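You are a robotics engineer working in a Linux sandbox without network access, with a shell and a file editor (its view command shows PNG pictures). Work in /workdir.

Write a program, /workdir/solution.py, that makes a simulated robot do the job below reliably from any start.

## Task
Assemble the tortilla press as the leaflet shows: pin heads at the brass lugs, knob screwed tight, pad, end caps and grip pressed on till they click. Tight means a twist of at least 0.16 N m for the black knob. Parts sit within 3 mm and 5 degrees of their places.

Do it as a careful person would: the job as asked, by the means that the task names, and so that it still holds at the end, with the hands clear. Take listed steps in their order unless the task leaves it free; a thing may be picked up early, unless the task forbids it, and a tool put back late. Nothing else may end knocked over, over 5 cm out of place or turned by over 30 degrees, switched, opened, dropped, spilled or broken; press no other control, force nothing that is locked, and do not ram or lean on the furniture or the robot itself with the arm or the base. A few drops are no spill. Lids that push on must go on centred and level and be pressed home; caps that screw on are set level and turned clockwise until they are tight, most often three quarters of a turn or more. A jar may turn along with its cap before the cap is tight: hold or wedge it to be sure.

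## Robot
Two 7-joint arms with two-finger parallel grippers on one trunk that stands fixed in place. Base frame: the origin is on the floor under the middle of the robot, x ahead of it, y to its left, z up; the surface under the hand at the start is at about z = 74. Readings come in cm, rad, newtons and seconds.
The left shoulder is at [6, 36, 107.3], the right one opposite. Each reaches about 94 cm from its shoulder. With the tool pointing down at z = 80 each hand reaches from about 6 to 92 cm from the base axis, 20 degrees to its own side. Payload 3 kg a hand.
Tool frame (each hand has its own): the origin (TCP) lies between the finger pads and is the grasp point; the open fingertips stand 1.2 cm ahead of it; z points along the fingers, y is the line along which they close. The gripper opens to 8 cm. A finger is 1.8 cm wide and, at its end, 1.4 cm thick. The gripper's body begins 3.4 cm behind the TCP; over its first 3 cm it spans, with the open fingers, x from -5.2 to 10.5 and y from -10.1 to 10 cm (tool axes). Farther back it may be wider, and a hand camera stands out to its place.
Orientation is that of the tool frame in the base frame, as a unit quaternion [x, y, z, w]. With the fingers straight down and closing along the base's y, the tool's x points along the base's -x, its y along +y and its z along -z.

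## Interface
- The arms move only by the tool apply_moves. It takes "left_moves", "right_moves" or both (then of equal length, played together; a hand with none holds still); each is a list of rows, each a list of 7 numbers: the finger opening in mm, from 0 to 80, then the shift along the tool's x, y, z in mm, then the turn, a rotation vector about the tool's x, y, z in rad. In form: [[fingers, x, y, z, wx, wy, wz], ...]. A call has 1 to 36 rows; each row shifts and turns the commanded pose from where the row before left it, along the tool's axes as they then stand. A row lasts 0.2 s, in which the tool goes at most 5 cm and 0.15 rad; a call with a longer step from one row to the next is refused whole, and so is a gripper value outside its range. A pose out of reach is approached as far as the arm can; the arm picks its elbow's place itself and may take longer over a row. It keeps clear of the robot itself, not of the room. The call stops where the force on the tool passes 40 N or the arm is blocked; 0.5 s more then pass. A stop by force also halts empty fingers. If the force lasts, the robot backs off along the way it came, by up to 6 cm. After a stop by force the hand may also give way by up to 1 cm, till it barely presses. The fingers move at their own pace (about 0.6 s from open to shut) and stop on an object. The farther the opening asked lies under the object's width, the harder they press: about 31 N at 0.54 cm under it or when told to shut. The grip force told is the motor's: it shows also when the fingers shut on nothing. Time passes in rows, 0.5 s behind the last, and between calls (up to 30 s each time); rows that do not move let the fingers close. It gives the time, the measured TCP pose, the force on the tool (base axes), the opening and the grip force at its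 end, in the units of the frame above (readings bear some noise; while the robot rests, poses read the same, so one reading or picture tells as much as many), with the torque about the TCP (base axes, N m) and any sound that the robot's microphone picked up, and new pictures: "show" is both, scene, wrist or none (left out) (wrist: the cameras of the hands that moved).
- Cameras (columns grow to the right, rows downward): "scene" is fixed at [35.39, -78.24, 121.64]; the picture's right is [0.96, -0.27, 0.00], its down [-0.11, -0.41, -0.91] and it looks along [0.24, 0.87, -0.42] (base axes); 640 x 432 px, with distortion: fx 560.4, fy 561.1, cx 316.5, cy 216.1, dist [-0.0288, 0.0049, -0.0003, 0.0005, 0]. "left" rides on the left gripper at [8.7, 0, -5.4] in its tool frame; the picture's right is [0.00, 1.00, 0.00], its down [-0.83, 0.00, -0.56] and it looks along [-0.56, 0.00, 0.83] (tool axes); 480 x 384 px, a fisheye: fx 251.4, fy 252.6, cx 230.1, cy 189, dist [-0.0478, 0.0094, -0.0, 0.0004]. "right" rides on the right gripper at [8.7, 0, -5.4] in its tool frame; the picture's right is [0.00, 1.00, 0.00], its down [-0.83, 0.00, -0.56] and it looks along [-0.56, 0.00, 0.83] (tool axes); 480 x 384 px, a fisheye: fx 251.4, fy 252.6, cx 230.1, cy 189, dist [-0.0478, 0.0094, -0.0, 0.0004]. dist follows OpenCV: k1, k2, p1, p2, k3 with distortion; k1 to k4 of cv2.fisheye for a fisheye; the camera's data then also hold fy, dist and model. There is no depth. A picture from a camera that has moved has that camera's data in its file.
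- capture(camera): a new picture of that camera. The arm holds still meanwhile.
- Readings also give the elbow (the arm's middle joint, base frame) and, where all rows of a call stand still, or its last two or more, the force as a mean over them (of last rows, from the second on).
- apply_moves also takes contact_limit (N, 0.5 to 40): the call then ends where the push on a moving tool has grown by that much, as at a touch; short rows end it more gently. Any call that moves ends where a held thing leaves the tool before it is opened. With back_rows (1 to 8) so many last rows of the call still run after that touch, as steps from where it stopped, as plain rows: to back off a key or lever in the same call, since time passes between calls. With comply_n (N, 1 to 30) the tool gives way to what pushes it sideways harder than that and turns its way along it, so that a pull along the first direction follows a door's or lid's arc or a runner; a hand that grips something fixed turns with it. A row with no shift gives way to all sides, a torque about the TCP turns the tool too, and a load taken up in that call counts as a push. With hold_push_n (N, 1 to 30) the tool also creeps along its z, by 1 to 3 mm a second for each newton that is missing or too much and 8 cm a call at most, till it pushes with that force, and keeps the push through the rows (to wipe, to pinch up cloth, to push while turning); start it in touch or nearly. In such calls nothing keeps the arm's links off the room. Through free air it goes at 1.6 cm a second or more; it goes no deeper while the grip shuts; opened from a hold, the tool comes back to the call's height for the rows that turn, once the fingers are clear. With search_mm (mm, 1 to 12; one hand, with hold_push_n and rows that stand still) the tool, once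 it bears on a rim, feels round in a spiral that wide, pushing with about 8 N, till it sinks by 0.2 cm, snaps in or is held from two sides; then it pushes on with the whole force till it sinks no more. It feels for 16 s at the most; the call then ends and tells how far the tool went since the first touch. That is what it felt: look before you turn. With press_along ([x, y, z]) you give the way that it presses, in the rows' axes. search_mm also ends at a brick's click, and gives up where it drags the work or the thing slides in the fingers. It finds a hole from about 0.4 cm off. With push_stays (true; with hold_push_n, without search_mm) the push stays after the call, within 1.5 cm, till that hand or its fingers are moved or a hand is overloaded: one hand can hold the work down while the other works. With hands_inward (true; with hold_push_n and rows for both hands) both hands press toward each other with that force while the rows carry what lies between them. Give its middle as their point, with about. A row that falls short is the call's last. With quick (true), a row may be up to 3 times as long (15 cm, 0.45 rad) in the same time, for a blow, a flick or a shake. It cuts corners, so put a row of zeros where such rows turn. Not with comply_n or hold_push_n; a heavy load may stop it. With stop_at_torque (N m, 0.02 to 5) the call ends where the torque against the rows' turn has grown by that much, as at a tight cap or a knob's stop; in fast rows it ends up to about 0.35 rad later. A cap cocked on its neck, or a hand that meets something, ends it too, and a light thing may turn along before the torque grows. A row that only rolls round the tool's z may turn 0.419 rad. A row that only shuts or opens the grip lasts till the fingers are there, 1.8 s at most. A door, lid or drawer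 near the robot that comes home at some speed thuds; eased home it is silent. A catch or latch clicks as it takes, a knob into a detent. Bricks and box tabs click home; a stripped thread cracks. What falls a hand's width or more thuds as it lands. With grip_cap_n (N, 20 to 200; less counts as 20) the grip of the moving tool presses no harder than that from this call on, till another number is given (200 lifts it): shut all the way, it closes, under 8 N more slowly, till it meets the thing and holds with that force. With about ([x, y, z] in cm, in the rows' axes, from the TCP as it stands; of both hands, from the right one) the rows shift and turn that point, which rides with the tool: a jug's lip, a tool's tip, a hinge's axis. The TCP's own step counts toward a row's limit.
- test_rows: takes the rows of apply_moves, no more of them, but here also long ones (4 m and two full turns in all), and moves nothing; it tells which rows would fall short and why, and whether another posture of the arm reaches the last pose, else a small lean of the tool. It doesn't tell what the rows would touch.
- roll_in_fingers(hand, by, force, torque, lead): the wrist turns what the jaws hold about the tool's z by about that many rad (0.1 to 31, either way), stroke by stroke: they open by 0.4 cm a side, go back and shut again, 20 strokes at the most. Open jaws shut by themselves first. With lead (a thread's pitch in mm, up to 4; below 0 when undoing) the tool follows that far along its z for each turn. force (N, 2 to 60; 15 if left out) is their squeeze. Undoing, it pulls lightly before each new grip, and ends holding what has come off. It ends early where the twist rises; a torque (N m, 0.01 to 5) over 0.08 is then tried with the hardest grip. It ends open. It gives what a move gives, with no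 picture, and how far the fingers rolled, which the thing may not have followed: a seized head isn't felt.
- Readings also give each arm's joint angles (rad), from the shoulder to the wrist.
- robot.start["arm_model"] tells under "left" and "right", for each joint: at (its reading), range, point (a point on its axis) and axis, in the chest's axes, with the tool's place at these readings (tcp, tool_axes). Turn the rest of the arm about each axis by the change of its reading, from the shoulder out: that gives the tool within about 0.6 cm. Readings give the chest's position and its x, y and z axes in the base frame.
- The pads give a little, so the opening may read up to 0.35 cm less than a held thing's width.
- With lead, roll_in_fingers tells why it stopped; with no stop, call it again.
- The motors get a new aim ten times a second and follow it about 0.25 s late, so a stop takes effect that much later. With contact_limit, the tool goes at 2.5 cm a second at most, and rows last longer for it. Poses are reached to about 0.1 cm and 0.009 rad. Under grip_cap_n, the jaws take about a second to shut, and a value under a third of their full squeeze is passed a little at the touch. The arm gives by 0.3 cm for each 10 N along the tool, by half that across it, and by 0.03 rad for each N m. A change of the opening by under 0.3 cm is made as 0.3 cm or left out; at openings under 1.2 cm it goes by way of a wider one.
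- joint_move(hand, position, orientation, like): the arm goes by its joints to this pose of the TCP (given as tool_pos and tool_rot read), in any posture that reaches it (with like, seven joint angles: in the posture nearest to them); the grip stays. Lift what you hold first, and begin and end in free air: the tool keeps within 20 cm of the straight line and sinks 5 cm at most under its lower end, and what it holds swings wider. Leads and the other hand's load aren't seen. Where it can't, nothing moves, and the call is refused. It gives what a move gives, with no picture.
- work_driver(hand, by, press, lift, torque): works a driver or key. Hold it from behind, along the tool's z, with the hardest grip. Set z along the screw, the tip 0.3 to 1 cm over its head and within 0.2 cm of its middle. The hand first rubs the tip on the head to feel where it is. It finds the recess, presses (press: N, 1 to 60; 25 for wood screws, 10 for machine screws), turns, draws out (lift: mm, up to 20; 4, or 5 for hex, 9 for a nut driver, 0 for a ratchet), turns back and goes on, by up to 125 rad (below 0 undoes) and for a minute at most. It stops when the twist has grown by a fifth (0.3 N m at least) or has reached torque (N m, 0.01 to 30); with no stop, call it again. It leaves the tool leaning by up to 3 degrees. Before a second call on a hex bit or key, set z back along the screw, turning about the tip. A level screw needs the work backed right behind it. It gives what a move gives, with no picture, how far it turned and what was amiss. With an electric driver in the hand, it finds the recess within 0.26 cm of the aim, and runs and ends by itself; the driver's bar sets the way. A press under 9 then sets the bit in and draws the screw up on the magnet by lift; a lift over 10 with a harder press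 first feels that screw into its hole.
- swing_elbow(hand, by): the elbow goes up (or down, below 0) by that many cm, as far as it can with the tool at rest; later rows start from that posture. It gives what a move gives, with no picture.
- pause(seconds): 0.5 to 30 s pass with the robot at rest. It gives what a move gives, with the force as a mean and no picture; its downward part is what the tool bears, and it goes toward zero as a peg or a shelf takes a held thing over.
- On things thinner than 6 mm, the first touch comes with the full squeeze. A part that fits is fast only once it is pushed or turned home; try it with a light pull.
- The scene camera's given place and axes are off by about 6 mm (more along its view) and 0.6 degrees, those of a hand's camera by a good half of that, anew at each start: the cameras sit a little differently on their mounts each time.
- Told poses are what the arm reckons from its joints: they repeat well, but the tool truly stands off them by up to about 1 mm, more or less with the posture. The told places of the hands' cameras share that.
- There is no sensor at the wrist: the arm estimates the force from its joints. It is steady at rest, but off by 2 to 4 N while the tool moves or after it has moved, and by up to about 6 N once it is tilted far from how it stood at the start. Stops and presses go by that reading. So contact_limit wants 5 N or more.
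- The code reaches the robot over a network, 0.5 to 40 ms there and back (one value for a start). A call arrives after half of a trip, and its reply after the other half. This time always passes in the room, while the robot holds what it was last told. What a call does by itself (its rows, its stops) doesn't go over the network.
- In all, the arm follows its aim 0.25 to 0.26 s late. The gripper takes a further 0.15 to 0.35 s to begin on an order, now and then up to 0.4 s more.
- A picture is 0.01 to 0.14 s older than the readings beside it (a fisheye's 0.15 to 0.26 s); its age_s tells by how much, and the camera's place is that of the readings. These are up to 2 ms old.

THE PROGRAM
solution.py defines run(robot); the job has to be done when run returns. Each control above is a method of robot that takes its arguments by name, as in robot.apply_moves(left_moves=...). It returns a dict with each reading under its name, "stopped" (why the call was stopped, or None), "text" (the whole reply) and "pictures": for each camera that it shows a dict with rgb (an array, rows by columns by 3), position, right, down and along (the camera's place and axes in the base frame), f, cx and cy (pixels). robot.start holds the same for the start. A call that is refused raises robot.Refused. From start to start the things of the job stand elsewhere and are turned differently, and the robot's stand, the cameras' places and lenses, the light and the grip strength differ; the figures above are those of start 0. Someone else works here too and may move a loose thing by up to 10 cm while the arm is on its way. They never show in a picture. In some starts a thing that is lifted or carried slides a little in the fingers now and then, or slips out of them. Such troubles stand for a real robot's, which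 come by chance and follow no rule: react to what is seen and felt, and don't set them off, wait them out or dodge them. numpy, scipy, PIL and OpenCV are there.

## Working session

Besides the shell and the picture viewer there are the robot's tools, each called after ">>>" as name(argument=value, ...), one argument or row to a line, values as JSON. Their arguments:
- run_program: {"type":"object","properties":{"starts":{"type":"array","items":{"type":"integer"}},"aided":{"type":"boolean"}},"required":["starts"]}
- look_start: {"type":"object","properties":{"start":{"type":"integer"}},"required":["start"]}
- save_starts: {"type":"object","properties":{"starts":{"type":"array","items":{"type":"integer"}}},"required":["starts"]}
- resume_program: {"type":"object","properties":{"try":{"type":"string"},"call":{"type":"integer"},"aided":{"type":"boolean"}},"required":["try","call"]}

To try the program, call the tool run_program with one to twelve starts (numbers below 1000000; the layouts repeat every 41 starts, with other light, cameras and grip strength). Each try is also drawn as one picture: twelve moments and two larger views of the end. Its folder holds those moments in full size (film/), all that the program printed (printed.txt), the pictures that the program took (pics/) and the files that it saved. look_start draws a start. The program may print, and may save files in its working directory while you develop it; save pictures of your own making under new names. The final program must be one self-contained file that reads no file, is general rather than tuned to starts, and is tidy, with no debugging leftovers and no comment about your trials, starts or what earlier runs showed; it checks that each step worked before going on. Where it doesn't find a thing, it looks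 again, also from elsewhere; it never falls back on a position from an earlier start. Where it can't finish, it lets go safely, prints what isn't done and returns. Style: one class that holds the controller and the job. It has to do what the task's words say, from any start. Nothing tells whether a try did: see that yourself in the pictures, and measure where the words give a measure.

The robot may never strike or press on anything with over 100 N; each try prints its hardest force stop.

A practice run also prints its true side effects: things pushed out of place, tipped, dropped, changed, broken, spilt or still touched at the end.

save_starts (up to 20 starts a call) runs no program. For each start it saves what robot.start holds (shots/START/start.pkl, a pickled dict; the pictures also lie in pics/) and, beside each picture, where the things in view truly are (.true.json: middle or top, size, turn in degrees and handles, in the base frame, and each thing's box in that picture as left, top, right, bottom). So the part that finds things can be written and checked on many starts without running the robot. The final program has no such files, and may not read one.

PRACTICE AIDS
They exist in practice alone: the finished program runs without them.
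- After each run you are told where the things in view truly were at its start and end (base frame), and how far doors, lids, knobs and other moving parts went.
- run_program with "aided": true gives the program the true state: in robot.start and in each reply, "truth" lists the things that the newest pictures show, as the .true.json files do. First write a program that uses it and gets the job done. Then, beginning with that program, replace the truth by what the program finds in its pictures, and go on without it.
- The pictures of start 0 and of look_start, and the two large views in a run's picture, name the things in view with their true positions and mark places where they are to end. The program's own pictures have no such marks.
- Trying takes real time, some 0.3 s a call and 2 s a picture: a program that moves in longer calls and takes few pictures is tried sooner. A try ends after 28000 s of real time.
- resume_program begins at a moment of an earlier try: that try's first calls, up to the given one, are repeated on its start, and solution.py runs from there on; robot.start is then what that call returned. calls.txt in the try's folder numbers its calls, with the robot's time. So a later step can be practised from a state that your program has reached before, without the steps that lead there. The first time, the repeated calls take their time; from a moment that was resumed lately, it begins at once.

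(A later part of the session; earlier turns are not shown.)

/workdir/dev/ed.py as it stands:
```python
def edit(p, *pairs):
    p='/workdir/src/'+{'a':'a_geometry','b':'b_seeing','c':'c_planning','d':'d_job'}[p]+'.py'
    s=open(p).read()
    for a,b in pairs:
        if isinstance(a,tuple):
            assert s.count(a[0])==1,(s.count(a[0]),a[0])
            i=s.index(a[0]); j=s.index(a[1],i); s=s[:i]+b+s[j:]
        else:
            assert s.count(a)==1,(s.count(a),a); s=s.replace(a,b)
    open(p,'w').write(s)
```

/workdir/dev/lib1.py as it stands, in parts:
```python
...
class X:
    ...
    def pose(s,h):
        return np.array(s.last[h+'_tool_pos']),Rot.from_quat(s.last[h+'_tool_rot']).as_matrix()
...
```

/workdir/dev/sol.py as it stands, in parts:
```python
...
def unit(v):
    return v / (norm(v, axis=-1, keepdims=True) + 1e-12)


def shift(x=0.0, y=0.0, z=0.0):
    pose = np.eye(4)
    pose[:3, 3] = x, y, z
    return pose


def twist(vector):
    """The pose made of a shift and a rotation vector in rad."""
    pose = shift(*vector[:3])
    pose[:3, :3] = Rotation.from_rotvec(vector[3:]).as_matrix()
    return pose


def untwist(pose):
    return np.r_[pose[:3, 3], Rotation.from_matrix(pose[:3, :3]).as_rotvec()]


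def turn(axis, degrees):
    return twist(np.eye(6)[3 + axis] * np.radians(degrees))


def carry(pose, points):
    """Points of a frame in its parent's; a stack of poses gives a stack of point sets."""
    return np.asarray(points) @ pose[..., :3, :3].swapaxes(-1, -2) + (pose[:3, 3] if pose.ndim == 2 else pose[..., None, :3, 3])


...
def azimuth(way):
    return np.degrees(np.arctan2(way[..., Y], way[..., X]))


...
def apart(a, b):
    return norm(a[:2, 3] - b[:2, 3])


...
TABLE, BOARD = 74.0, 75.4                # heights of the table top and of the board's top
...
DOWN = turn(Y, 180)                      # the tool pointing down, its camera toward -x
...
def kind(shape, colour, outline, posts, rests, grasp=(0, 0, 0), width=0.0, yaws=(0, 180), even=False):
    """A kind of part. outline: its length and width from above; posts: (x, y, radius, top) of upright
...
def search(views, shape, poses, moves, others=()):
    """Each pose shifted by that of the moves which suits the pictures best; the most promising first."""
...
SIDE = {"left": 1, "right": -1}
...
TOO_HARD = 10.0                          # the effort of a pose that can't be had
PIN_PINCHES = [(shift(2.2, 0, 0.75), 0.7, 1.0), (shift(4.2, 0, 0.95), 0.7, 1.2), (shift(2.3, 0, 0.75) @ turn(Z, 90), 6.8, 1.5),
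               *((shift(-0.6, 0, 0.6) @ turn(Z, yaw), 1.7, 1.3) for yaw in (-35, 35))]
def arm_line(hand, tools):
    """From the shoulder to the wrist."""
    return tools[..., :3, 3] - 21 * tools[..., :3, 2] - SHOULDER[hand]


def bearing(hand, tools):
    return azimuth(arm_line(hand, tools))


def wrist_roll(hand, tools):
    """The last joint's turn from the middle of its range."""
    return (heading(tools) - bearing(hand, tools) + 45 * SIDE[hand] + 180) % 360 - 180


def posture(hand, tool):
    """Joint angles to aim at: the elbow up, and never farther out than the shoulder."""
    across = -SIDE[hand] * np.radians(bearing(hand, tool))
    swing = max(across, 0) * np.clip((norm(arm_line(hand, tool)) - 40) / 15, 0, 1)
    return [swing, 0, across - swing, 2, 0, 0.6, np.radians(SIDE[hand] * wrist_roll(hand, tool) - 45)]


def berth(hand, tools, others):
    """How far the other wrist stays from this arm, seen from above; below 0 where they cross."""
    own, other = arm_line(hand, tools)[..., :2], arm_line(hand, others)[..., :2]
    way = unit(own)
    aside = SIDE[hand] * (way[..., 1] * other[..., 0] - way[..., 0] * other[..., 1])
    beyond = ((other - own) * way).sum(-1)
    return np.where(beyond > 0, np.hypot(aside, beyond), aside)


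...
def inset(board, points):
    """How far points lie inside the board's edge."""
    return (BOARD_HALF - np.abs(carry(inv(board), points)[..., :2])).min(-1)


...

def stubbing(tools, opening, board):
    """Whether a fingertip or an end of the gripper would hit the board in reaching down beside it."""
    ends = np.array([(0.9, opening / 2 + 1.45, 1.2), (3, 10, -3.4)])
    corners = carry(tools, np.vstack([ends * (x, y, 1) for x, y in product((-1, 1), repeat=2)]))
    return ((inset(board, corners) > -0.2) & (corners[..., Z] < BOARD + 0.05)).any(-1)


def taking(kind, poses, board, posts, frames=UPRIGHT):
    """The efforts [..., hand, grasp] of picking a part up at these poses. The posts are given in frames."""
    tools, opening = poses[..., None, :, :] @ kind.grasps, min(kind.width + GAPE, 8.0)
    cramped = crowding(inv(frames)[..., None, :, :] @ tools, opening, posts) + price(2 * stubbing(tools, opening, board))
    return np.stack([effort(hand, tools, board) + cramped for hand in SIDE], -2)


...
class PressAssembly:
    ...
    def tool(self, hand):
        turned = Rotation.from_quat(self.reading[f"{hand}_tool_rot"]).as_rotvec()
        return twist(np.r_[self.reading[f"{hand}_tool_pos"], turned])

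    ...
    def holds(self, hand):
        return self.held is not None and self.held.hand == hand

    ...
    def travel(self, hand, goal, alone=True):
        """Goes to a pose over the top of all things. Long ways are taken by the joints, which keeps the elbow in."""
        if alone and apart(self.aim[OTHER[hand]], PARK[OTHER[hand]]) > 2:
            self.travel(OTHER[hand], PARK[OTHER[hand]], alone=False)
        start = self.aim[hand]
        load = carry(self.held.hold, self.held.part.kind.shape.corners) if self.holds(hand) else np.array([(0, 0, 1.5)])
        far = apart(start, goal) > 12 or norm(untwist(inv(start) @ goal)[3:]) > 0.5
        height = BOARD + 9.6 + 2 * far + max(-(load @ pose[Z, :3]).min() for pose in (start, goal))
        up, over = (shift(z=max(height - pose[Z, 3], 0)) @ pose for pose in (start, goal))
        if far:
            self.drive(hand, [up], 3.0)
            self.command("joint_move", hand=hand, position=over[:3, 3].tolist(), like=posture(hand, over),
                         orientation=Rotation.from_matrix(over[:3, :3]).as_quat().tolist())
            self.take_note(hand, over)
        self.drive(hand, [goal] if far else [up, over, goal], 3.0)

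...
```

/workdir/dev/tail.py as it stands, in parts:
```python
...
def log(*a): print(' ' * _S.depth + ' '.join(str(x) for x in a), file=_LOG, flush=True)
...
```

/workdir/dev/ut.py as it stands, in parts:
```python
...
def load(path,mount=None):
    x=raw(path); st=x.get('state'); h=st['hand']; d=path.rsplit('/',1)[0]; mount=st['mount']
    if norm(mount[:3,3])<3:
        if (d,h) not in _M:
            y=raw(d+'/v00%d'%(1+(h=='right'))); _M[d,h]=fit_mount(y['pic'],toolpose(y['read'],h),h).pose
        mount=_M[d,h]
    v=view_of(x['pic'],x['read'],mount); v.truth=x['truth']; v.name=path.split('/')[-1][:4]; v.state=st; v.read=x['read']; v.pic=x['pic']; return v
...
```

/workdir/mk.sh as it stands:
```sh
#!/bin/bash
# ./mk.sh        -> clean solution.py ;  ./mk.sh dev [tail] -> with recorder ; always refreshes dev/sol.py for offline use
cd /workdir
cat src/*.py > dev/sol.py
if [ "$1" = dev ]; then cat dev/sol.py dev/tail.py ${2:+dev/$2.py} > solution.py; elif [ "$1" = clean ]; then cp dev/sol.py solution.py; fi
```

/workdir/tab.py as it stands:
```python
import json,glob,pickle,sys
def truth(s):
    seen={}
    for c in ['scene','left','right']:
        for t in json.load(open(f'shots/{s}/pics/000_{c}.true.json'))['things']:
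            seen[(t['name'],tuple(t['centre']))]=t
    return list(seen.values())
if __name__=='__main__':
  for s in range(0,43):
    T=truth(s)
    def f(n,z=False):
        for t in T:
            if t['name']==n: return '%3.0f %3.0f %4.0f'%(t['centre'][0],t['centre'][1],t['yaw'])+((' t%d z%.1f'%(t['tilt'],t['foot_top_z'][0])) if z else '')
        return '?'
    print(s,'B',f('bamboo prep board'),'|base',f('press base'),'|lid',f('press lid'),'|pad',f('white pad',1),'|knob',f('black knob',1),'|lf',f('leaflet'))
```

>>> run_program(
  starts=[10,12,18,19,21,23],
  aided=true,
)

```text
start 10: the program ran to its end; ended at 2111 s after 1053 calls; force stops 0; side effects: none; picture: runs/036_start10/film.png
truly, at the start (base frame, cm): press base middle [67.5, -3.0, 79.3], turned -90.0 degrees; press lid middle [76.2, 20.1, 76.9], turned 12.0 degrees; press lever middle [66.0, -38.5, 76.2], turned -90.0 degrees; steel pin middle [52.9, -24.2, 77.0], turned -180.0 degrees; steel pin middle [59.4, -24.2, 77.0], turned -180.0 degrees; white pad middle [48.8, 6.4, 76.3], turned -46.0 degrees; black knob middle [49.4, 35.4, 76.8], turned -34.0 degrees; wooden grip middle [72.8, -31.5, 76.7], turned -90.0 degrees; black end cap middle [68.5, -18.1, 76.2], turned 89.0 degrees; black end cap middle [74.5, -23.6, 76.2], turned 89.0 degrees; bamboo prep board middle [65.5, -3.0, 75.5], turned -90.0 degrees
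truly, at the end (base frame, cm): press base middle [55.9, 0.5, 79.3], turned -14.0 degrees; press lid middle [55.6, -1.1, 79.3], turned -14.0 degrees; press lever middle [55.9, 0.5, 82.0], turned -14.0 degrees; steel pin middle [53.4, -9.6, 79.1], turned -104.0 degrees; steel pin middle [58.3, 10.6, 81.9], turned -104.0 degrees; white pad middle [55.8, -0.1, 80.2], turned -14.0 degrees; black knob middle [60.5, -2.8, 80.0], turned -56.0 degrees; wooden grip middle [53.2, -10.8, 81.9], turned -14.0 degrees; black end cap middle [50.5, -8.9, 79.1], turned 76.0 degrees; black end cap middle [55.4, 11.4, 81.9], turned 78.0 degrees
The press is assembled.
setbacks: ['test drop', 'the pin had to be searched for', 'test drop', 'test drop', 'test drop', 'the knob had to be searched for', 'a part slipped out of the fingers', 'test drop', 'test drop', 'a part slipped out of the fingers']

start 12: the program ran to its end; ended at 2954 s after 1430 calls; force stops 0; side effects: tp grip on the floor; picture: runs/036_start12/film.png
truly, at the start (base frame, cm): press base middle [61.0, -0.5, 79.3], turned -100.0 degrees; press lid middle [74.3, 25.1, 76.9], turned -104.0 degrees; press lever middle [66.3, -36.5, 76.2], turned -92.0 degrees; steel pin middle [53.8, -21.7, 77.0], turned 178.0 degrees; steel pin middle [60.3, -22.0, 77.0], turned 178.0 degrees; white pad middle [55.8, 14.5, 76.3], turned -92.0 degrees; black knob middle [47.6, 26.1, 75.5], turned -93.0 degrees; wooden grip middle [73.3, -29.8, 76.7], turned -92.0 degrees; black end cap middle [69.6, -16.2, 76.2], turned 88.0 degrees; black end cap middle [75.4, -21.9, 76.2], turned 88.0 degrees; bamboo prep board middle [67.2, -1.0, 75.5], turned -92.0 degrees
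truly, at the end (base frame, cm): press base middle [57.4, -3.2, 79.3], turned -40.0 degrees; press lid middle [56.5, -4.3, 79.3], turned -40.0 degrees; press lever middle [57.4, -3.2, 82.0], turned -40.0 degrees; steel pin middle [50.6, -11.0, 79.1], turned 50.0 degrees; steel pin middle [64.1, 4.8, 81.9], turned -131.0 degrees; white pad middle [57.1, -3.5, 80.2], turned -40.0 degrees; black knob middle [60.1, -8.0, 80.0], turned 125.0 degrees; wooden grip middle [-2.7, -66.3, 1.3], turned 126.0 degrees; black end cap middle [61.8, 6.7, 81.9], turned -131.0 degrees; black end cap middle [48.3, -9.1, 79.1], turned -131.0 degrees
Stopped, as no hand can take the grip where it lies. Not done: grip.
setbacks: ['test drop', 'test drop', "the fingers didn't close on the part", "the fingers didn't close on the part", 'test drop', 'test drop', 'test drop', 'test drop', "the pin didn't go home", 'test drop', 'test drop', 'no hand can take the grip where it lies', 'no hand can take the grip where it lies', 'no hand can take the grip where it lies', 'no hand can take the grip where it lies', 'no hand can take the grip where it lies', 'no hand can take the grip where it lies', 'no hand can take the grip where it lies']

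start 18: the program ran to its end; ended at 1473 s after 797 calls; force stops 0; side effects: none; picture: runs/036_start18/film.png
truly, at the start (base frame, cm): press base middle [57.3, 9.6, 79.3], turned 103.0 degrees; press lid middle [62.4, 37.6, 76.9], turned 28.0 degrees; press lever middle [57.8, -30.4, 76.2], turned -90.0 degrees; steel pin middle [44.6, -16.2, 77.0], turned -180.0 degrees; steel pin middle [51.1, -16.2, 77.0], turned -180.0 degrees; white pad middle [40.0, 19.7, 76.3], turned 46.0 degrees; black knob middle [46.9, 31.6, 76.8], turned 66.0 degrees; wooden grip middle [64.5, -23.4, 76.7], turned -90.0 degrees; black end cap middle [60.1, -10.0, 76.2], turned 90.0 degrees; black end cap middle [66.2, -15.5, 76.2], turned 90.0 degrees; bamboo prep board middle [57.0, 5.1, 75.5], turned -90.0 degrees; leaflet middle [87.5, 13.0, 87.3], turned -88.0 degrees
truly, at the end (base frame, cm): press base middle [55.0, 10.3, 79.3], turned 29.0 degrees; press lid middle [55.8, 8.9, 79.3], turned 29.0 degrees; press lever middle [57.7, -30.4, 76.2], turned -90.0 degrees; steel pin middle [44.6, -16.2, 77.0], turned -180.0 degrees; white pad middle [55.3, 9.8, 80.2], turned -152.0 degrees; black knob middle [57.6, 28.0, 77.0], turned 4.0 degrees; wooden grip middle [64.4, -23.3, 76.7], turned -90.0 degrees; black end cap middle [57.3, -0.3, 79.1], turned -61.0 degrees; black end cap middle [66.1, -15.4, 76.2], turned 91.0 degrees
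Stopped, as a part slipped out of the fingers. Not done: knob, lever, pin, cap, grip.
setbacks: ['test drop', 'no hand can take the pin where it lies', 'test drop', 'test drop', 'the pad had to be searched for', 'test drop', 'the fingers met something on the way down', 'the fingers met something on the way down', 'the fingers met something on the way down', 'the fingers met something on the way down', 'the fingers met something on the way down', 'a part slipped out of the fingers', 'a part slipped out of the fingers']

start 19: the program ran to its end; ended at 1482 s after 738 calls; force stops 1, the hardest at 40 N; side effects: tp pin0 on the floor; tp pad is still touched; picture: runs/036_start19/film.png
truly, at the start (base frame, cm): press base middle [64.5, -2.4, 79.3], turned -101.0 degrees; press lid middle [61.7, 31.5, 76.9], turned 92.0 degrees; press lever middle [61.0, -38.5, 76.2], turned -90.0 degrees; steel pin middle [47.9, -24.3, 77.0], turned -180.0 degrees; steel pin middle [54.4, -24.3, 77.0], turned -180.0 degrees; white pad middle [44.4, 1.0, 76.3], turned -72.0 degrees; black knob middle [45.9, 25.8, 76.8], turned 84.0 degrees; wooden grip middle [67.7, -31.5, 76.7], turned -90.0 degrees; black end cap middle [63.5, -18.1, 76.2], turned 89.0 degrees; black end cap middle [69.5, -23.6, 76.2], turned 89.0 degrees; bamboo prep board middle [60.5, -3.0, 75.5], turned -90.0 degrees
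truly, at the end (base frame, cm): press base middle [57.9, -4.9, 79.3], turned -54.0 degrees; press lid middle [56.8, -5.8, 79.3], turned -55.0 degrees; press lever middle [61.0, -38.5, 76.2], turned -90.0 degrees; steel pin middle [5.5, -38.9, 0.7], turned 136.0 degrees; steel pin middle [49.4, -10.9, 79.1], turned -145.0 degrees; white pad middle [11.8, -0.8, 14.9], turned -8.0 degrees; black knob middle [45.9, 25.8, 76.8], turned 84.0 degrees; wooden grip middle [67.7, -31.5, 76.7], turned -90.0 degrees; black end cap middle [65.2, -17.8, 76.2], turned 165.0 degrees; black end cap middle [47.7, -8.4, 79.1], turned 35.0 degrees
Stopped, as the pad had to be searched for. Not done: pad, knob, lever, pin, cap, grip.
setbacks: ['test drop', 'the pin had to be searched for', 'test drop', 'the cap had to be searched for', 'test drop', 'the pad had to be searched for', 'the pad had to be searched for', 'the pad had to be searched for', 'the pad had to be searched for', 'the pad had to be searched for', 'the pad had to be searched for', 'the pad had to be searched for']

start 21: the program ran to its end; ended at 3101 s after 1570 calls; force stops 1, the hardest at 40 N; side effects: none; picture: runs/036_start21/film.png
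truly, at the start (base frame, cm): press base middle [65.2, 1.7, 79.3], turned 90.0 degrees; press lid middle [66.6, 32.0, 76.9], turned 101.0 degrees; press lever middle [62.9, -36.6, 76.2], turned -88.0 degrees; steel pin middle [49.3, -22.8, 77.0], turned -178.0 degrees; steel pin middle [55.8, -22.6, 77.0], turned -178.0 degrees; white pad middle [46.8, 15.2, 76.3], turned 62.0 degrees; black knob middle [46.0, 35.7, 76.8], turned -13.0 degrees; wooden grip middle [69.4, -29.4, 76.7], turned -88.0 degrees; black end cap middle [64.7, -16.1, 76.2], turned 91.0 degrees; black end cap middle [70.9, -21.4, 76.2], turned 91.0 degrees; bamboo prep board middle [61.2, -1.1, 75.5], turned -88.0 degrees; leaflet middle [95.8, 3.7, 87.3], turned -86.0 degrees
truly, at the end (base frame, cm): press base middle [52.2, 12.2, 79.3], turned 49.0 degrees; press lid middle [53.4, 11.1, 79.3], turned 49.0 degrees; press lever middle [52.2, 12.1, 82.0], turned 48.0 degrees; steel pin middle [60.0, 5.3, 79.1], turned -41.0 degrees; steel pin middle [44.3, 19.0, 81.9], turned 139.0 degrees; white pad middle [52.6, 11.8, 80.2], turned 48.0 degrees; black knob middle [57.2, 14.7, 80.0], turned -141.0 degrees; wooden grip middle [61.0, 4.3, 81.9], turned -131.0 degrees; black end cap middle [58.0, 3.0, 79.1], turned -41.0 degrees; black end cap middle [42.3, 16.7, 81.9], turned 139.0 degrees
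The press is assembled.
setbacks: ["the press isn't where it was", 'test drop', 'test drop', 'test drop', "the fingers didn't close on the part", 'test drop', 'the left arm was held up', 'the fingers met something on the way down', 'the left arm was held up', 'the fingers met something on the way down', 'test drop', 'test drop', 'test drop', 'the cap keeps missing its pin', 'the cap keeps missing its pin', 'test drop']

start 23: the program ran to its end; ended at 2510 s after 1208 calls; force stops 0; side effects: none; picture: runs/036_start23/film.png
truly, at the start (base frame, cm): press base middle [63.0, -1.5, 79.3], turned -89.0 degrees; press lid middle [66.1, 25.4, 76.9], turned -163.0 degrees; press lever middle [62.1, -37.0, 76.2], turned -89.0 degrees; steel pin middle [48.8, -23.0, 77.0], turned -179.0 degrees; steel pin middle [55.3, -22.9, 77.0], turned -179.0 degrees; white pad middle [44.7, 15.8, 76.3], turned 96.0 degrees; black knob middle [44.9, 31.7, 76.8], turned 117.0 degrees; wooden grip middle [68.7, -29.9, 76.7], turned -89.0 degrees; black end cap middle [64.2, -16.5, 76.2], turned 90.0 degrees; black end cap middle [70.3, -21.9, 76.2], turned 90.0 degrees; bamboo prep board middle [61.0, -1.5, 75.5], turned -89.0 degrees; short stadium wall middle [77.0, -64.5, 77.7], turned 0.0 degrees; leaflet middle [95.9, 6.8, 87.3], turned -94.0 degrees
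truly, at the end (base frame, cm): press base middle [50.4, 0.4, 79.3], turned 2.0 degrees; press lid middle [50.5, -1.1, 79.3], turned 2.0 degrees; press lever middle [50.5, 0.3, 82.0], turned 3.0 degrees; steel pin middle [50.8, -10.0, 79.1], turned -87.0 degrees; steel pin middle [49.9, 10.7, 81.9], turned -87.0 degrees; white pad middle [50.5, -0.1, 80.2], turned 3.0 degrees; black knob middle [55.7, -1.4, 80.0], turned 135.0 degrees; wooden grip middle [53.5, -14.3, 78.9], turned -11.0 degrees; black end cap middle [47.8, -10.2, 79.1], turned 93.0 degrees; black end cap middle [46.9, 10.6, 81.9], turned 94.0 degrees
Stopped, as the grip had to be searched for. Not done: grip.
setbacks: ['test drop', 'test drop', 'the cap had to be searched for', 'test drop', 'test drop', 'test drop', 'test drop', 'the pin had to be searched for', 'test drop', 'test drop', 'the grip had to be searched for', 'the grip had to be searched for', 'the grip had to be searched for', 'the grip had to be searched for', 'the grip had to be searched for', 'the grip had to be searched for', 'the grip had to be searched for']
```

```bash
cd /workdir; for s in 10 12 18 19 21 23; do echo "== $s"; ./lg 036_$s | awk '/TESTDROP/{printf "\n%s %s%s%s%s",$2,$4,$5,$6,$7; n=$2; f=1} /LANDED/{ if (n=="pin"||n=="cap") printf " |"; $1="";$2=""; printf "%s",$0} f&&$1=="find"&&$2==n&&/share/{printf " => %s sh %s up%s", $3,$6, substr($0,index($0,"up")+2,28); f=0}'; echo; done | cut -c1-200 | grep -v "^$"
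```

```text
== 10
pin [-10.63-7.64] |  [-14.81 -10.4 1.6 ] tilt 90 |  [-9.63 -5.22 0.7 ] tilt 95 => v026 sh 0.37 up 1.00 err [-5.51 -3.38 -0. ]
cap [1.73-12.95] |  [ 2.22 -13.73 0.8 ] tilt 90 |  [ 3.94 -20.96 0.8 ] tilt 90 => v051 sh 0.72 up 1.00 err [-0.02 0.03 -0. ] 
pad [-1.679.7]  [-2.07 11.67 0.9 ] tilt 0 => v070 sh 0.67 up 1.00 err [-0.05 0.05 -0. ] 
knob [1.787.22]  [ 9.13 25.98 1.6 ] tilt 90 => v095 sh 0.61 up -0.00 err [ 0.04 -0.02 -0.0
pin [14.550.74] |  [-10.44 0.02 3.7 ] tilt 90 |  [14.47 7.15 0.7 ] tilt 95 => v147 sh 0.54 up 1.00 err [ 0.01 0.08 -0.03]
cap [-5.31-11.15] |  [-10.46 3.02 3.7 ] tilt 90 |  [ -6.45 -12.79 0.8 ] tilt 90 => v167 sh 0.72 up 1.00 err [ 0.04 0.03 -0. ] 
== 12
pin [-12.32-6.02] |  [-11.91 -1.62 0.7 ] tilt 95 |  [-10.85 -14.92 1.6 ] tilt 90 => v023 sh 0.38 up 1.00 err [ 0.43 0.17 -0.03]
cap [-2.11-10.48] |  [ 0.69 -13.42 0.8 ] tilt 90 |  [ -2.09 -13.16 0.8 ] tilt 90 => v041 sh 0.67 up 1.00 err [0.04 0.1 0. ] dya
pad [-1.378.71]  [-2.49 13.63 0.9 ] tilt 180 => v078 sh 0.62 up -1.00 err [-0.05 -0.01 -0. 
knob [2.3313.32]  [ 2.49 13.65 1.4 ] tilt 0 => v120 sh 0.66 up 1.00 err [-0. -0.11 -0.02] 
lever [-0.43-11.5]  [ -3.43 -10.27 0.8 ] tilt 90 => v145 sh 0.55 up 1.00 err [ 0.03 0.07 -0. ] 
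pin [-4.66-11.12] |  [-10.26 0.12 3.7 ] tilt 90 |  [-4.65 -9.71 2.3 ] tilt 64 => v171 sh 0.58 up 1.00 err [-0.29 0.16 -1.63]
cap [-5.08-10.47] |  [ -7.03 -10.54 0.8 ] tilt 90 |  [-10.31 3.11 3.7 ] tilt 90 => v208 sh 0.70 up 1.00 err [0.03 0.08 0. ] dy
grip [-11.28-0.07]  [-86.91 4.97 -74.1 ] tilt 90 => v234 sh 0.43 up 1.00 err [52.69 59.09 74. ]
== 18
pin [-11.686.34] |  [-6.21 21.16 1.6 ] tilt 90 |  [-7.03 9.03 0.7 ] tilt 95 => v023 sh 0.68 up 0.99 err [-5.3 -2.73 4.95] 
cap [-12.213.92] |  [-11.63 4.87 0.8 ] tilt 90 |  [-27.92 2.64 0.8 ] tilt 90 => v057 sh 0.65 up 1.00 err [-0.01 -0.04 0. ] 
pad [6.523.79] => v078 sh 0.47 up 0.05 no truth
knob [11.75-4.09]  [12.78 -3.87 1.4 ] tilt 0 => v115 sh 0.61 up 1.00 err [ 0.04 -0.02 -0.02
== 19
pin [-10.48-3.12] |  [-62.36 2.46 -74.7 ] tilt 95 |  [-13.94 -13.76 1.6 ] tilt 90 => v032 sh 0.59 up 1.00 err [10.12 11.4 0. ] d
cap [-4.64-12.08] |  [ -1.43 -14.78 0.8 ] tilt 90 |  [-10.25 -14.78 0.8 ] tilt 90 => v057 sh 0.63 up 1.00 err [0.02 0.07 0. ] dy
pad [-3.916.29] => v085 sh 0.57 up 1.00 err [ 46.73 -11.18 62.
== 21
pin [-12.14-0.27] |  [-12.12 6.4 0.7 ] tilt 95 |  [-22.96 12.94 1.6 ] tilt 90 => v034 sh 0.39 up 1.00 err [0.17 0.27 0.9 ] d
cap [-10.483.71] |  [-18.85 3.12 0.8 ] tilt 90 |  [-26.41 -2.09 0.8 ] tilt 90 => v054 sh 0.63 up 1.00 err [0.01 0.03 0. ] dy
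pad [7.585.12]  [8.53 6.01 0.9 ] tilt 0 => v076 sh 0.72 up 1.00 err [-0.04 0.01 -0. ] 
knob [12.28-1.37]  [13.2 -0.88 1.4 ] tilt 0 => v103 sh 0.54 up 1.00 err [ 0.01 0.08 -0.02]
lever [-8.812.04]  [-15.46 3.75 3.9 ] tilt 108 => v152 sh 0.59 up 1.00 err [-0.03 -0.08 0. ] 
pin [-5.479.1] |  [-10.53 0.23 3.7 ] tilt 90 |  [-1.13 12.01 0.7 ] tilt 96 => v179 sh 0.52 up 1.00 err [ 0. 0.04 -0.03] d
cap [-7.847.12] |  [-10.47 3.18 3.7 ] tilt 90 |  [-8.96 7.29 0.8 ] tilt 90 => v197 sh 0.70 up 1.00 err [ 0.05 0.09 -0. ] 
grip [-11.320.02]  [-14.35 5.98 1.3 ] tilt 90 => v268 sh 0.77 up 1.00 err [ 0.06 0.05 -0. ] 
== 23
pin [-12.44-5.04] |  [-13. -0.65 0.7 ] tilt 95 |  [-13.04 -13.53 1.6 ] tilt 90 => v023 sh 0.47 up 1.00 err [-0.08 0.07 -0.03]
cap [-2.61-13.61] |  [ -2.04 -12.66 0.8 ] tilt 90 |  [ 1.24 -29.69 0.8 ] tilt 90 => v040 sh 0.59 up 1.00 err [-0.08 -0.08 0. ] 
pad [-1.0610.53]  [-0.8 11.33 0.9 ] tilt 0 => v061 sh 0.77 up 1.00 err [ 0.02 -0.06 -0. ]
knob [1.5313.04]  [ 2.07 14.93 1.4 ] tilt 0 => v076 sh 0.75 up 1.00 err [-0.02 0.04 -0.02]
lever [-1.37-9.2]  [-4.57 -9.29 0.8 ] tilt 90 => v100 sh 0.61 up 1.00 err [-0.07 0.1 -0. ] d
pin [-5.85-3.39] |  [-10.35 0.02 3.7 ] tilt 90 |  [-17.29 -19.02 0.7 ] tilt 95 => v115 sh 0.38 up 0.91 err [ 4.18 13.04 -2.2 
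cap [-8.44-9.28] |  [-10.43 3.04 3.7 ] tilt 90 |  [-9.23 -9.92 0.8 ] tilt 90 => v140 sh 0.72 up 1.00 err [-0.05 0.14 0. ] d
grip [-12.86-1.53]  [-14.76 -2.48 3.5 ] tilt 124 => v163 sh 0.45 up 0.96 err [ 3.64 18.36 -1.23
```

```bash
cd /workdir; ./lg 036_18 1 9999 150 | awk '/TESTDROP knob/{f=1} f' | grep -v "measure\|press \|locate\|recover" | head -22; echo; ./lg 036_21 1 9999 190 | awk '/TESTDROP knob/{f=1} f' | grep -v "measure\|press \|locate\|recover" | head -36
```

```text
 TESTDROP knob from [11.75 -4.09]
 .585 l apply {} at [53.88 20.88 88.51] F [0.2, 0.1, -0.5] op 4.68 heard: thud
 LANDED knob [12.78 -3.87 1.4 ] tilt 0
 !! SETBACK test drop
> do_step 4 knob @593
 find knob v115 | share 0.61 at [52.24 23.38 75.4 ] h -20 up 1.00 err [ 0.04 -0.02 -0.02] dyaw -171.4 tilt 0
 find knob v117 | share 0.67 at [52.23 23.37 75.4 ] h -179 up 1.00 err [ 0.03 -0.03 -0.01] dyaw 29.9 tilt 0
 > move_aside knob @607
 > pick left knob @607
 track knob v118 share 0.51 err [ 0.06 0.33 -0.02] dyaw 29.9 tilt 0
 .613 l cl9 at [52.21 24.68 77.69] F [-1.4, 0.0, 3.1] op 4.59 TOUCH row 8
 !! SETBACK the fingers met something on the way down
fingers l 5.0 4.99
.615 l cl7 at [52.22 26.96 80.32] F [-0.5, -0.2, -1.4] op 4.99
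> do_step 4 knob @623
 find knob v122 | share 0.69 at [52.2 23.39 75.4 ] h -100 up 1.00 err [ 0. -0.01 -0.02] dyaw 108.8 tilt 0
 > move_aside knob @631
 > pick left knob @631
 track knob v123 share 0.48 err [-0.01 0.11 -0.02] dyaw 108.0 tilt 0
 home_in l [ 0.03 -0.05 0. -0.46 -0.25 0.07]
 .639 l cl9 at [52.48 25.09 77.77] F [-0.5, 1.1, -1.3] op 4.59 TOUCH row 8
 !! SETBACK the fingers met something on the way down

 TESTDROP knob from [12.28 -1.37]
 .528 l apply {} at [59.79 13.55 88.36] F [-0.7, -0.5, -1.1] op 4.65 heard: thud
 LANDED knob [13.2 -0.88 1.4 ] tilt 0
 !! SETBACK test drop
> do_step 4 knob @536
 find knob v103 | share 0.54 at [58.01 16.08 75.4 ] h 161 up 1.00 err [ 0.01 0.08 -0.02] dyaw 108.5 tilt 0
 find knob v105 | share 0.56 at [58. 16.04 75.4 ] h -40 up 1.00 err [-0. 0.04 -0.02] dyaw -92.3 tilt 0
 > move_aside knob @550
 > pick left knob @550
 !! SETBACK the left arm was held up
fingers l 5.0 4.94
.554 l cl7 at [52.64 19.11 87.83] F [-0.2, 2.4, 0.1] op 4.94 the left forearm leant on something, up to 15 N stopped in row 9 (left hand): the arm was blocked; the commanded pose is now the 
.555 l apply {} at [52.86 18.06 85.35] F [-1.0, 1.3, -0.7] op 4.94 the left forearm leant on something, up to 8 N
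fingers l 5.3 5.36
.557 l cl7 at [52.76 19.15 87.74] F [0.6, 0.0, -1.1] op 5.36 the left forearm leant on something, up to 20 N stopped in row 9 (left hand): the arm was blocked (forearm on something outside);
.558 l apply {} at [52.77 18.06 85.45] F [-1.9, 0.5, 0.0] op 5.36 the left forearm leant on something, up to 10 N
fingers l 5.8 5.75
.560 l cl7 at [52.64 18.7 87.52] F [0.7, 1.7, -0.7] op 5.75 the left forearm leant on something, up to 39 N stopped in row 8 (left hand): the arm was blocked (forearm on something outside); 
fingers l 6.2 6.16
.563 l cl7 at [52.78 19.66 88.46] F [0.0, 0.3, -1.8] op 6.16
> do_step 4 knob @571
 find knob v109 | share 0.54 at [58.03 16.09 75.4 ] h 60 up 1.00 err [ 0.03 0.09 -0.02] dyaw 8.3 tilt 0
 > move_aside knob @579
 > pick left knob @579
 track knob v110 share 0.60 err [ 0.15 0.28 -0.02] dyaw 8.6 tilt 0
 .585 l cl9 at [58.98 17.74 77.61] F [0.0, 0.4, -2.1] op 4.55 TOUCH row 8
 !! SETBACK the fingers met something on the way down
fingers l 5.0 4.94
.587 l cl7 at [60.09 19.74 80.35] F [-1.3, -0.5, -2.0] op 4.94
> do_step 4 knob @595
 find knob v114 | share 0.59 at [57.99 16.1 75.4 ] h 121 up 1.00 err [-0.01 0.1 -0.02] dyaw 68.7 tilt 0
 > move_aside knob @603
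 > pick left knob @603
 !! SETBACK the left arm was held up
fingers l 5.0 4.97
.607 l cl7 at [56.02 12.69 86.98] F [-0.7, -0.3, -0.2] op 4.97
```

```bash
cd /workdir; grep -n "joint t" runs/036_start21/log.txt | awk -F'[ .]+' '1' | grep "\.55[0-3] \|\.58[0-2] \|\.60[4-6] " | cut -c1-330; grep -h "leant\|blocked" runs/03[56]*/log.txt | wc -l;  grep -l "leant\|blocked" runs/03[2356]*/log.txt; cat dev/m4.py | head -30; ./py - <<'E'
from ut import *
r=pickle.load(open('shots/0/start.pkl','rb')); m=r['arm_model']['left']
print({k:v for k,v in m.items() if k!='joints'} if isinstance(m,dict) else '')
for j in (m['joints'] if isinstance(m,dict) and 'joints' in m else m): print(j)
E
```

```text
406:   .552 l joint t 1027 elbow [ 25.  48. 131.] q3 1.10 at [52.81 18.01 85.39] F [-0.4, 0.8, -0.3] op 4.55 the left forearm leant on something, up to 59 N stopped (left hand): the arm was blocked (forearm on something outside); the commanded pose is now the measured one
432:   .581 l joint t 1085 elbow [ 28.  38. 131.] q3 0.36 at [61.01 21.2  88.47] F [-0.7, 0.5, -1.4] op 4.55
452:   .605 l joint t 1131 elbow [ 26.  32. 133.] q3 0.34 at [56.6  11.99 83.63] F [0.5, 1.8, 0.9] op 4.55 stopped (left hand): the force on the tool passed its limit at 40 N (the readings are from after the stop); the commanded pose is now the measured one
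6
runs/036_start21/log.txt
from measure import *
d='/workdir/runs/007_start32'
show=[]
for n in ('fing_80_0','fing_80_1','fing_20_1'):
    x=pickle.load(open(f'{d}/{n}.pkl','rb')); p=load(d,n); r=x['read']
    T=pose(r['left_tool_pos'],Rot.from_quat(r['left_tool_rot']).as_matrix()); o=r['left_opening']/2
    C=p['C']@delta(np.array([-0.164,0.088,0.029,-0.003,0.002,0.005]))
    S=[box(-.9,.9,s*o,s*(o+1.4),-.9,.9) for s in(-1,1)]+[box(-2,2,-10,10,-8,-3.7),box(-5.2,-3,-2,2,-8,-5.5)]
    M=build(S,step=.15); q=np.linalg.inv(C)@T
    idx,_=visible(M,np.linalg.inv(q)[:3,3]); show.append((p,project(p,tf(q,M['P'][idx]))))
overlay(show,'/workdir/m0.png',size=640)
# arm model check
def arm(h,p,R):
    s=1 if h=='left' else -1; S=np.array([6,36*s,107.3]); z=R[:,2]; P7=p-21*z; f=unit(P7-S)
    for _ in range(12):
        u=unit(f-z*(f@z)); W=P7-8.8*u; v=W-S; D=np.linalg.norm(v); v/=D; w=unit(np.array([0,0,1.])-v*v[2])
        a=np.arccos(np.clip((D*D+39.28**2-32.66**2)/(2*D*39.28),-1,1))-0.2117
        f=v*np.cos(a)-w*np.sin(a)
    q7=s*np.arctan2(u@R[:,1]*-1,-u@R[:,0])
    return D,np.arccos(f@z),q7,np.arctan2(np.cross(f,u)@np.cross(f,np.cross(np.cross(w,v),f))*0+np.cross(np.cross(f,z),np.cross(w,v))@f,np.cross(f,z)@np.cross(w,v))
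for f in sorted(glob.glob(d+'/*.pkl'))[::5]+glob.glob('/workdir/runs/011_start38/cap_on*.pkl')+glob.glob('/workdir/runs/011_start38/knob_set.pkl'):
    x=pickle.load(open(f,'rb')); r=x['read']
    h=min(('left','right'),key=lambda h:np.linalg.norm(r[h+'_tool_pos']-x['pic']['position']))
    print(os.path.basename(f)[:12].ljust(12),h[0],np.round(arm(h,np.array(r[h+'_tool_pos']),Rot.from_quat(r[h+'_tool_rot']).as_matrix()),2),np.round(r[h+'_joint angles'],2)[[2,5,6,4]],np.round(r[h+'_elbow']))
{'at': [0.29566, 0.17, 0.05515, 1.93487, -0.01082, 1.03707, 0.35605], 'range': [[-2.86234, 2.86234], [-1.72788, 1.72788], [-2.86234, 2.86234], [0.10472, 3.03687], [-2.86234, 2.86234], [-0.57596, 3.12414], [-3.64774, 2.07694]], 'point': [[6.0, 36.0, 0.0], [6.0, 36.0, 0.0], [11.12, 34.44, 31.14], [18.75, 31.64, 29.75], [53.7, 18.75, 17.31], [53.7, 18.75, 17.31], [61.95, 15.69, 6.61]], 'axis': [[0.0, 0.0, -1.0], [0.2914, 0.9566, 0.0], [-0.1619, 0.0493, -0.9856], [0.343, 0.9393, -0.0093], [-0.807, 0.2998, 0.5089], [0.3482, 0.9374, 0.0], [0.0001, 0.0, 1.0]], 'slides': [False, False, False, False, False, False, False], 'tcp': [61.95, 15.69, -3.39], 'tool_axes': [[-1.0, -0.0004, 0.0001], [-0.0004, 1.0, 0.0], [-0.0001, 0.0, -1.0]]}
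at
range
point
axis
slides
tcp
tool_axes
```

```bash
cd /workdir; cat > dev/t_ik.py <<'E'
from ut import *
from scipy.optimize import least_squares
r=pickle.load(open('shots/0/start.pkl','rb'))
def fk(h,q):
    m=r['arm_model'][h]; T=np.eye(4); out=[]
    for a,p,ax,x in zip(m['at'],m['point'],m['axis'],q):
        out.append(carry(T,p)); T=T@shift(*p)@twist(np.r_[0,0,0,np.array(ax)*(x-a)])@shift(*-np.array(p))
    E=np.eye(4); E[:3,:3]=np.array(m['tool_axes']).T; E[:3,3]=m['tcp']
    return shift(z=107.3)@T@E, out[3]+[0,0,107.3]
def ik(h,T,like):
    lo,hi=np.array(r['arm_model'][h]['range']).T; like=np.array(like)
    s=least_squares(lambda q:np.r_[untwist(inv(T)@fk(h,q)[0])*[3,3,3,100,100,100],q-like],np.clip(like,lo+.01,hi-.01),bounds=(lo,hi))
    return s.x,fk(h,s.x)[1],norm(s.fun[:6])
if __name__=='__main__':
  for h in SIDE:
    for x,y in ((53,18),(70,0),(42,10),(55,40)):
        o=[]
        for lean in (-40,-20,0,20,40):
            b=bearing(h,shift(x,y*SIDE[h],88)@DOWN); T=shift(x,y*SIDE[h],88)@turn(Z,b)@turn(X,lean)@turn(Z,-45*SIDE[h])@DOWN
            q,e,res=ik(h,T,posture(h,T)); o.append('y%3.0f q5%5.2f d7%5.2f%s'%(e[1]*SIDE[h],q[4],q[6]-posture(h,T)[6],'!' if res>.3 else ''))
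        print(h[0],x,y,' | '.join(o))
E
./py dev/t_ik.py
```

```text
l 53 18 y 35 q5 0.81 d7-0.41 | y 33 q5 0.50 d7-0.31 | y 32 q5-0.04 d7 0.03 | y 30 q5-0.56 d7 0.41 | y 26 q5-0.84 d7 0.69
l 70 0 y 29 q5 0.48 d7-0.08 | y 26 q5 0.25 d7-0.09 | y 22 q5-0.00 d7 0.00 | y 18 q5-0.25 d7 0.15 | y 14 q5-0.45 d7 0.33
l 42 10 y 32 q5 0.85 d7-0.44 | y 31 q5 0.56 d7-0.35 | y 31 q5-0.05 d7 0.04 | y 30 q5-0.65 d7 0.48 | y 27 q5-0.95 d7 0.77
l 55 40 y 39 q5 0.91 d7-0.47 | y 38 q5 0.59 d7-0.38 | y 37 q5 0.02 d7-0.02 | y 35 q5-0.54 d7 0.40 | y 33 q5-0.84 d7 0.69
r 53 18 y 26 q5-0.84 d7 0.69 | y 30 q5-0.56 d7 0.41 | y 32 q5-0.04 d7 0.03 | y 33 q5 0.50 d7-0.31 | y 35 q5 0.81 d7-0.41
r 70 0 y 14 q5-0.45 d7 0.33 | y 18 q5-0.25 d7 0.15 | y 22 q5-0.00 d7 0.00 | y 26 q5 0.25 d7-0.09 | y 29 q5 0.48 d7-0.08
r 42 10 y 27 q5-0.95 d7 0.77 | y 30 q5-0.65 d7 0.48 | y 31 q5-0.05 d7 0.04 | y 31 q5 0.56 d7-0.35 | y 32 q5 0.85 d7-0.44
r 55 40 y 33 q5-0.84 d7 0.69 | y 35 q5-0.54 d7 0.40 | y 37 q5 0.02 d7-0.02 | y 38 q5 0.59 d7-0.38 | y 39 q5 0.91 d7-0.47
```

```bash
cd /workdir; ./py - <<'E'
from ed import edit
edit('c',
(('''def wrist_roll(hand, tools):''','''def berth('''),
'''def wrist_roll(hand, tools):
    """The last joint's turn from the middle of its range. The nearer the wrist is, the steeper the forearm."""
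    line = arm_line(hand, tools) * [1, 1, 0]
    forearm = unit(line) - [0, 0, 1] * (85 - norm(line, axis=-1, keepdims=True)) / 45
    return (azimuth(-(forearm[..., None] * tools[..., :3, :3]).sum(-2)) + 45 * SIDE[hand] + 180) % 360 - 180


def posture(hand, tool):
    """Joint angles to aim at: the elbow up, and never farther out than the shoulder."""
    across, line = -SIDE[hand] * np.radians(bearing(hand, tool)), arm_line(hand, tool)
    swing = max(across, 0) * np.clip((norm(line) - 40) / 15, 0, 1)
    sideways = -SIDE[hand] * np.cross(unit(line), tool[:3, Z])[Z]
    return [swing, 0, across - swing, 2, 1.4 * sideways, 0.6, np.radians(SIDE[hand] * wrist_roll(hand, tool) - 45)]


'''),
(('''def stubbing(tools, opening, board):''','''def taking('''),
'''def stubbing(tools, opening, board):
    """Whether a fingertip, an end of the gripper or its camera would hit the board or the table."""
    ends = np.array([(0.9, opening / 2 + 1.45, 1.2), (3, 10, -3.4)])
    corners = carry(tools, np.vstack([CAMERA_EDGE, *(ends * (x, y, 1) for x, y in product((-1, 1), repeat=2))]))
    return (corners[..., Z] < np.where(inset(board, corners) > -0.2, BOARD, TABLE) + 0.05).any(-1)


'''),
('''PIN_PINCHES =''','''CAMERA_EDGE = [(10.2, -1.5, -4.4), (10.2, 1.5, -4.4)]
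PIN_PINCHES ='''))
edit('d',
(('''        load = carry(self.held.hold''','''        up, over = (shift'''),
'''        load = carry(self.held.hold, self.held.part.kind.shape.corners) if self.holds(hand) else [(0, 0, 1.5)]
        far = apart(start, goal) > 12 or norm(untwist(inv(start) @ goal)[3:]) > 0.5
        hang = max(-(np.vstack([load, CAMERA_EDGE]) @ pose[Z, :3]).min() + 8 * (1 + pose[Z, Z]) for pose in (start, goal))
        height = BOARD + 9.6 + 2 * far + hang
'''))
E
./mk.sh lib; ./py dev/t_ik.py | head -4;  ./lg 036_21 1 9999 170 | awk '/TESTDROP cap/{n++} n==2' | grep -v "measure l\|press \|locate\|recover\|short_by\|fingers\|home_in" | head -40
```

```text
l 53 18 y 34 q5 0.85 d7-0.22 | y 32 q5 0.53 d7-0.13 | y 32 q5-0.04 d7 0.03 | y 30 q5-0.59 d7 0.16 | y 27 q5-0.88 d7 0.24
l 70 0 y 26 q5 0.68 d7-0.19 | y 24 q5 0.37 d7-0.10 | y 22 q5-0.00 d7 0.00 | y 20 q5-0.37 d7 0.10 | y 17 q5-0.68 d7 0.19
l 42 10 y 32 q5 0.86 d7-0.20 | y 31 q5 0.56 d7-0.12 | y 31 q5-0.05 d7 0.04 | y 30 q5-0.66 d7 0.19 | y 28 q5-0.96 d7 0.26
l 55 40 y 39 q5 0.94 d7-0.26 | y 37 q5 0.61 d7-0.18 | y 37 q5 0.02 d7-0.02 | y 36 q5-0.56 d7 0.14 | y 34 q5-0.87 d7 0.23
 TESTDROP cap from [-7.84 7.12]
 .1065 r apply {} at [52.86 2.64 87.86] F [1.1, 0.1, 0.4] op 3.25 heard: thud
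 LANDED cap [-10.47 3.18 3.7 ] tilt 90
 LANDED cap [-8.96 7.29 0.8 ] tilt 90
 !! SETBACK test drop
> do_step 7 cap @1078
 find cap v197 | share 0.70 at [54.84 0.29 76.2 ] h -4 up 1.00 err [ 0.05 0.09 -0. ] dyaw 92.1 tilt 90
 find cap v199 | share 0.60 at [54.87 0.3 76.2 ] h -3 up 1.00 err [ 0.08 0.1 -0. ] dyaw 93.0 tilt 90
 > move_aside cap @1092
 > pick left cap @1092
 track cap v200 share 0.76 err [ 0.03 0.11 -0. ] dyaw 90.9 tilt 90
 .1102 l cl9 at [54.78 -0.39 77.05] F [-0.9, -0.9, 0.4] op 3.33
 > put_down @1104
 hold v201 share 0.71 [ 0.61 -0.17 0.26 -15.38 -15.5 89.01] err [0.02 0.06 0.19] dyaw 30.5 tilt 90
 .1107 l cl6 at [53.44 -3.95 77.06] F [-0.2, -0.7, 0.0] op 1.74 TOUCH row 18
 .1109 l cl7 at [53.85 -4.96 80.37] F [-0.8, -0.7, -1.0] op 2.65
 find cap v203 | share 0.67 at [53.07 -3.39 76.2 ] h 22 up 1.00 err [-0.02 0.02 0. ] dyaw 90.3 tilt 90
 > pick left cap @1120
 track cap v204 share 0.78 err [-0.04 0.1 0. ] dyaw 90.5 tilt 90
 .1131 l cl9 at [52.89 -3.4 76.86] F [0.6, -0.9, 1.6] op 3.25
 > line_up cap @1133
 hold v205 share 0.31 [ 0.03 0. -0.01 0. 0. 0. ] err [-0.01 0.02 0.43] dyaw 179.3 tilt 91
 .1139 l cl9 at [41.43 14.43 82.66] F [0.2, -0.5, -0.1] op 1.51
 hold v206 share 0.30 [ 0.03 0. -0.01 0. 0. 0. ] err [-0.04 0.07 0.4 ] dyaw 179.3 tilt 90
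 > slip_on cap @1141
 .1143 l cl6 at [43.18 16.21 82.69] F [2.3, 0.5, 0.1] op 1.51
 hold v207 share 0.05 [ 0.03 0. -0.01 0. 0. 0. ] err [-0.01 0.04 0.42] dyaw 179.3 tilt 90
 measure pin v207 share 0.65 misfit [-1.38 -0.05 -0.08 0.03 -0.92 0.12] err [-0.09 0.01 -0.05] dyaw 0.6 tilt 88
 .1146 l cl6 at [48.3 21.83 82.71] F [0.9, 1.5, 0.0] op 1.51 TOUCH row 30
 > line_up cap @1147
 hold v208 share 0.31 [ 0.03 0. -0.01 0. 0. 0. ] err [-0.02 -0. 0.37] dyaw 179.2 tilt 91
 .1151 l cl9 at [41.41 14.32 82.6 ] F [1.5, 0.2, 0.2] op 1.51
 hold v209 share 0.30 [ 0.03 0. -0.01 0. 0. 0. ] err [ 0.04 -0.03 0.42] dyaw 178.6 tilt 91
 .1157 l cl6 at [43.2 16.25 82.78] F [-0.7, -0.6, 4.3] op 1.51
 hold v210 share 0.05 [ 0.03 0. -0.01 0. 0. 0. ] err [-0.06 -0.01 0.41] dyaw 178.6 tilt 91
 measure pin v210 share 0.58 misfit [-1.34 0.02 -0.08 0.02 -1.64 -0.28] err [-0.09 0.02 0.09] dyaw 0.2 tilt 90
 .1160 l cl6 at [48.28 21.8 82.71] F [0.0, 0.6, 1.5] op 1.51 TOUCH row 30
 > line_up cap @1161
 hold v211 share 0.31 [ 0.03 0. -0.01 0. 0. 0. ] err [ 0.01 -0.01 0.42] dyaw 178.8 tilt 91
 .1165 l cl9 at [41.45 14.34 82.59] F [0.8, 1.7, 1.0] op 1.51
```

```bash
cd /workdir; sed -i 's/(85 - norm(line, axis=-1, keepdims=True)) \/ 45/(100 - norm(line, axis=-1, keepdims=True)) \/ 45/' src/c_planning.py; ./mk.sh lib; ./py dev/t_ik.py | head -3; ./lg 036_21 | grep -A1 "^ .1131"; cat > dev/t_hold.py <<'E'
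import glob,re,collections,numpy as np,sys
D=collections.defaultdict(list)
for d in sorted(glob.glob('/workdir/runs/'+sys.argv[1])):
    L=open(d+'/log.txt').read().split('\n')
    for i,l in enumerate(L):
        m=re.search(r'> line_up (\w+)',l)
        if not m: continue
        seg=[]
        for x in L[i+1:i+16]:
            if re.search(r'^\s*>|SETBACK|TESTDROP',x): break
            seg.append(x)
        H=[(float(re.search(r'share (\S+)',x).group(1)),float(re.search(r'err \[([^\]]*)',x).group(1).split()[2]) if 'err [' in x else 0) for x in seg if x.strip().startswith('hold')]
        op=[float(re.search(r' op (\S+)',x).group(1)) for x in seg if "limit': 9" in x]
        if len(H)==2 and op: D[m.group(1)].append((H[0][0],H[1][0],op[0],H[1][1],d[-11:]))
for k,v in D.items():
    a=np.array([x[:4] for x in v]); print(k,len(a),'share1',np.percentile(a[:,0],[0,5,50]).round(2),'share2',np.percentile(a[:,1],[0,5,50]).round(2),'op',np.percentile(a[:,2],[0,5,50,95,100]).round(2))
    o=[x for x in v if min(x[:2])<.38 or abs(x[3])>.2]
    print('   ',o[:3],len(o))
E
python3 dev/t_hold.py "03[356]*"
```

```text
l 53 18 y 34 q5 0.85 d7-0.08 | y 32 q5 0.53 d7-0.03 | y 32 q5-0.04 d7 0.03 | y 30 q5-0.59 d7 0.07 | y 27 q5-0.88 d7 0.10
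l 70 0 y 26 q5 0.69 d7-0.01 | y 24 q5 0.38 d7 0.00 | y 22 q5-0.00 d7 0.00 | y 20 q5-0.38 d7-0.00 | y 17 q5-0.70 d7 0.01
l 42 10 y 32 q5 0.86 d7-0.08 | y 31 q5 0.56 d7-0.03 | y 31 q5-0.05 d7 0.04 | y 30 q5-0.66 d7 0.10 | y 28 q5-0.96 d7 0.14
 .1131 l cl9 at [52.89 -3.4 76.86] F [0.6, -0.9, 1.6] op 3.25
 fingers l 0.0 1.74
lid 31 share1 [0.54 0.56 0.68] share2 [0.5  0.56 0.7 ] op [1.57 1.58 1.59 1.6  1.6 ]
    [] 0
pin 62 share1 [0.24 0.35 0.52] share2 [0.36 0.42 0.52] op [1.65 1.66 1.68 1.7  1.72]
    [(0.56, 0.61, 1.67, 0.23, '/033_start2'), (0.54, 0.49, 1.7, 0.22, '033_start35'), (0.37, 0.5, 1.66, 0.16, '/033_start4')] 11
cap 59 share1 [0.28 0.32 0.72] share2 [0.09 0.3  0.66] op [1.51 1.51 1.74 1.78 1.78]
    [(0.75, 0.13, 1.51, 0.7, '033_start36'), (0.28, 0.09, 1.51, 0.91, '033_start36'), (0.31, 0.3, 1.51, 0.4, '036_start21')] 6
pad 28 share1 [0.51 0.55 0.69] share2 [0.62 0.62 0.74] op [2.2  2.2  2.22 2.25 2.26]
    [] 0
knob 26 share1 [0.29 0.37 0.46] share2 [0.22 0.37 0.47] op [3.08 3.09 3.17 3.2  3.51]
    [(0.39, 0.37, 3.18, -0.15, '033_start22'), (0.37, 0.45, 3.2, -0.15, '033_start33'), (0.43, 0.37, 3.18, -0.11, '/033_start9')] 5
lever 25 share1 [0.63 0.66 0.75] share2 [0.69 0.72 0.79] op [1.55 1.55 1.57 1.59 1.59]
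    [(0.77, 0.76, 1.57, 0.53, '033_start22'), (0.79, 0.71, 1.58, -0.21, '035_start36')] 2
grip 34 share1 [0.5  0.53 0.66] share2 [0.52 0.54 0.6 ] op [2.55 2.55 2.56 2.59 2.59]
    [] 0
```

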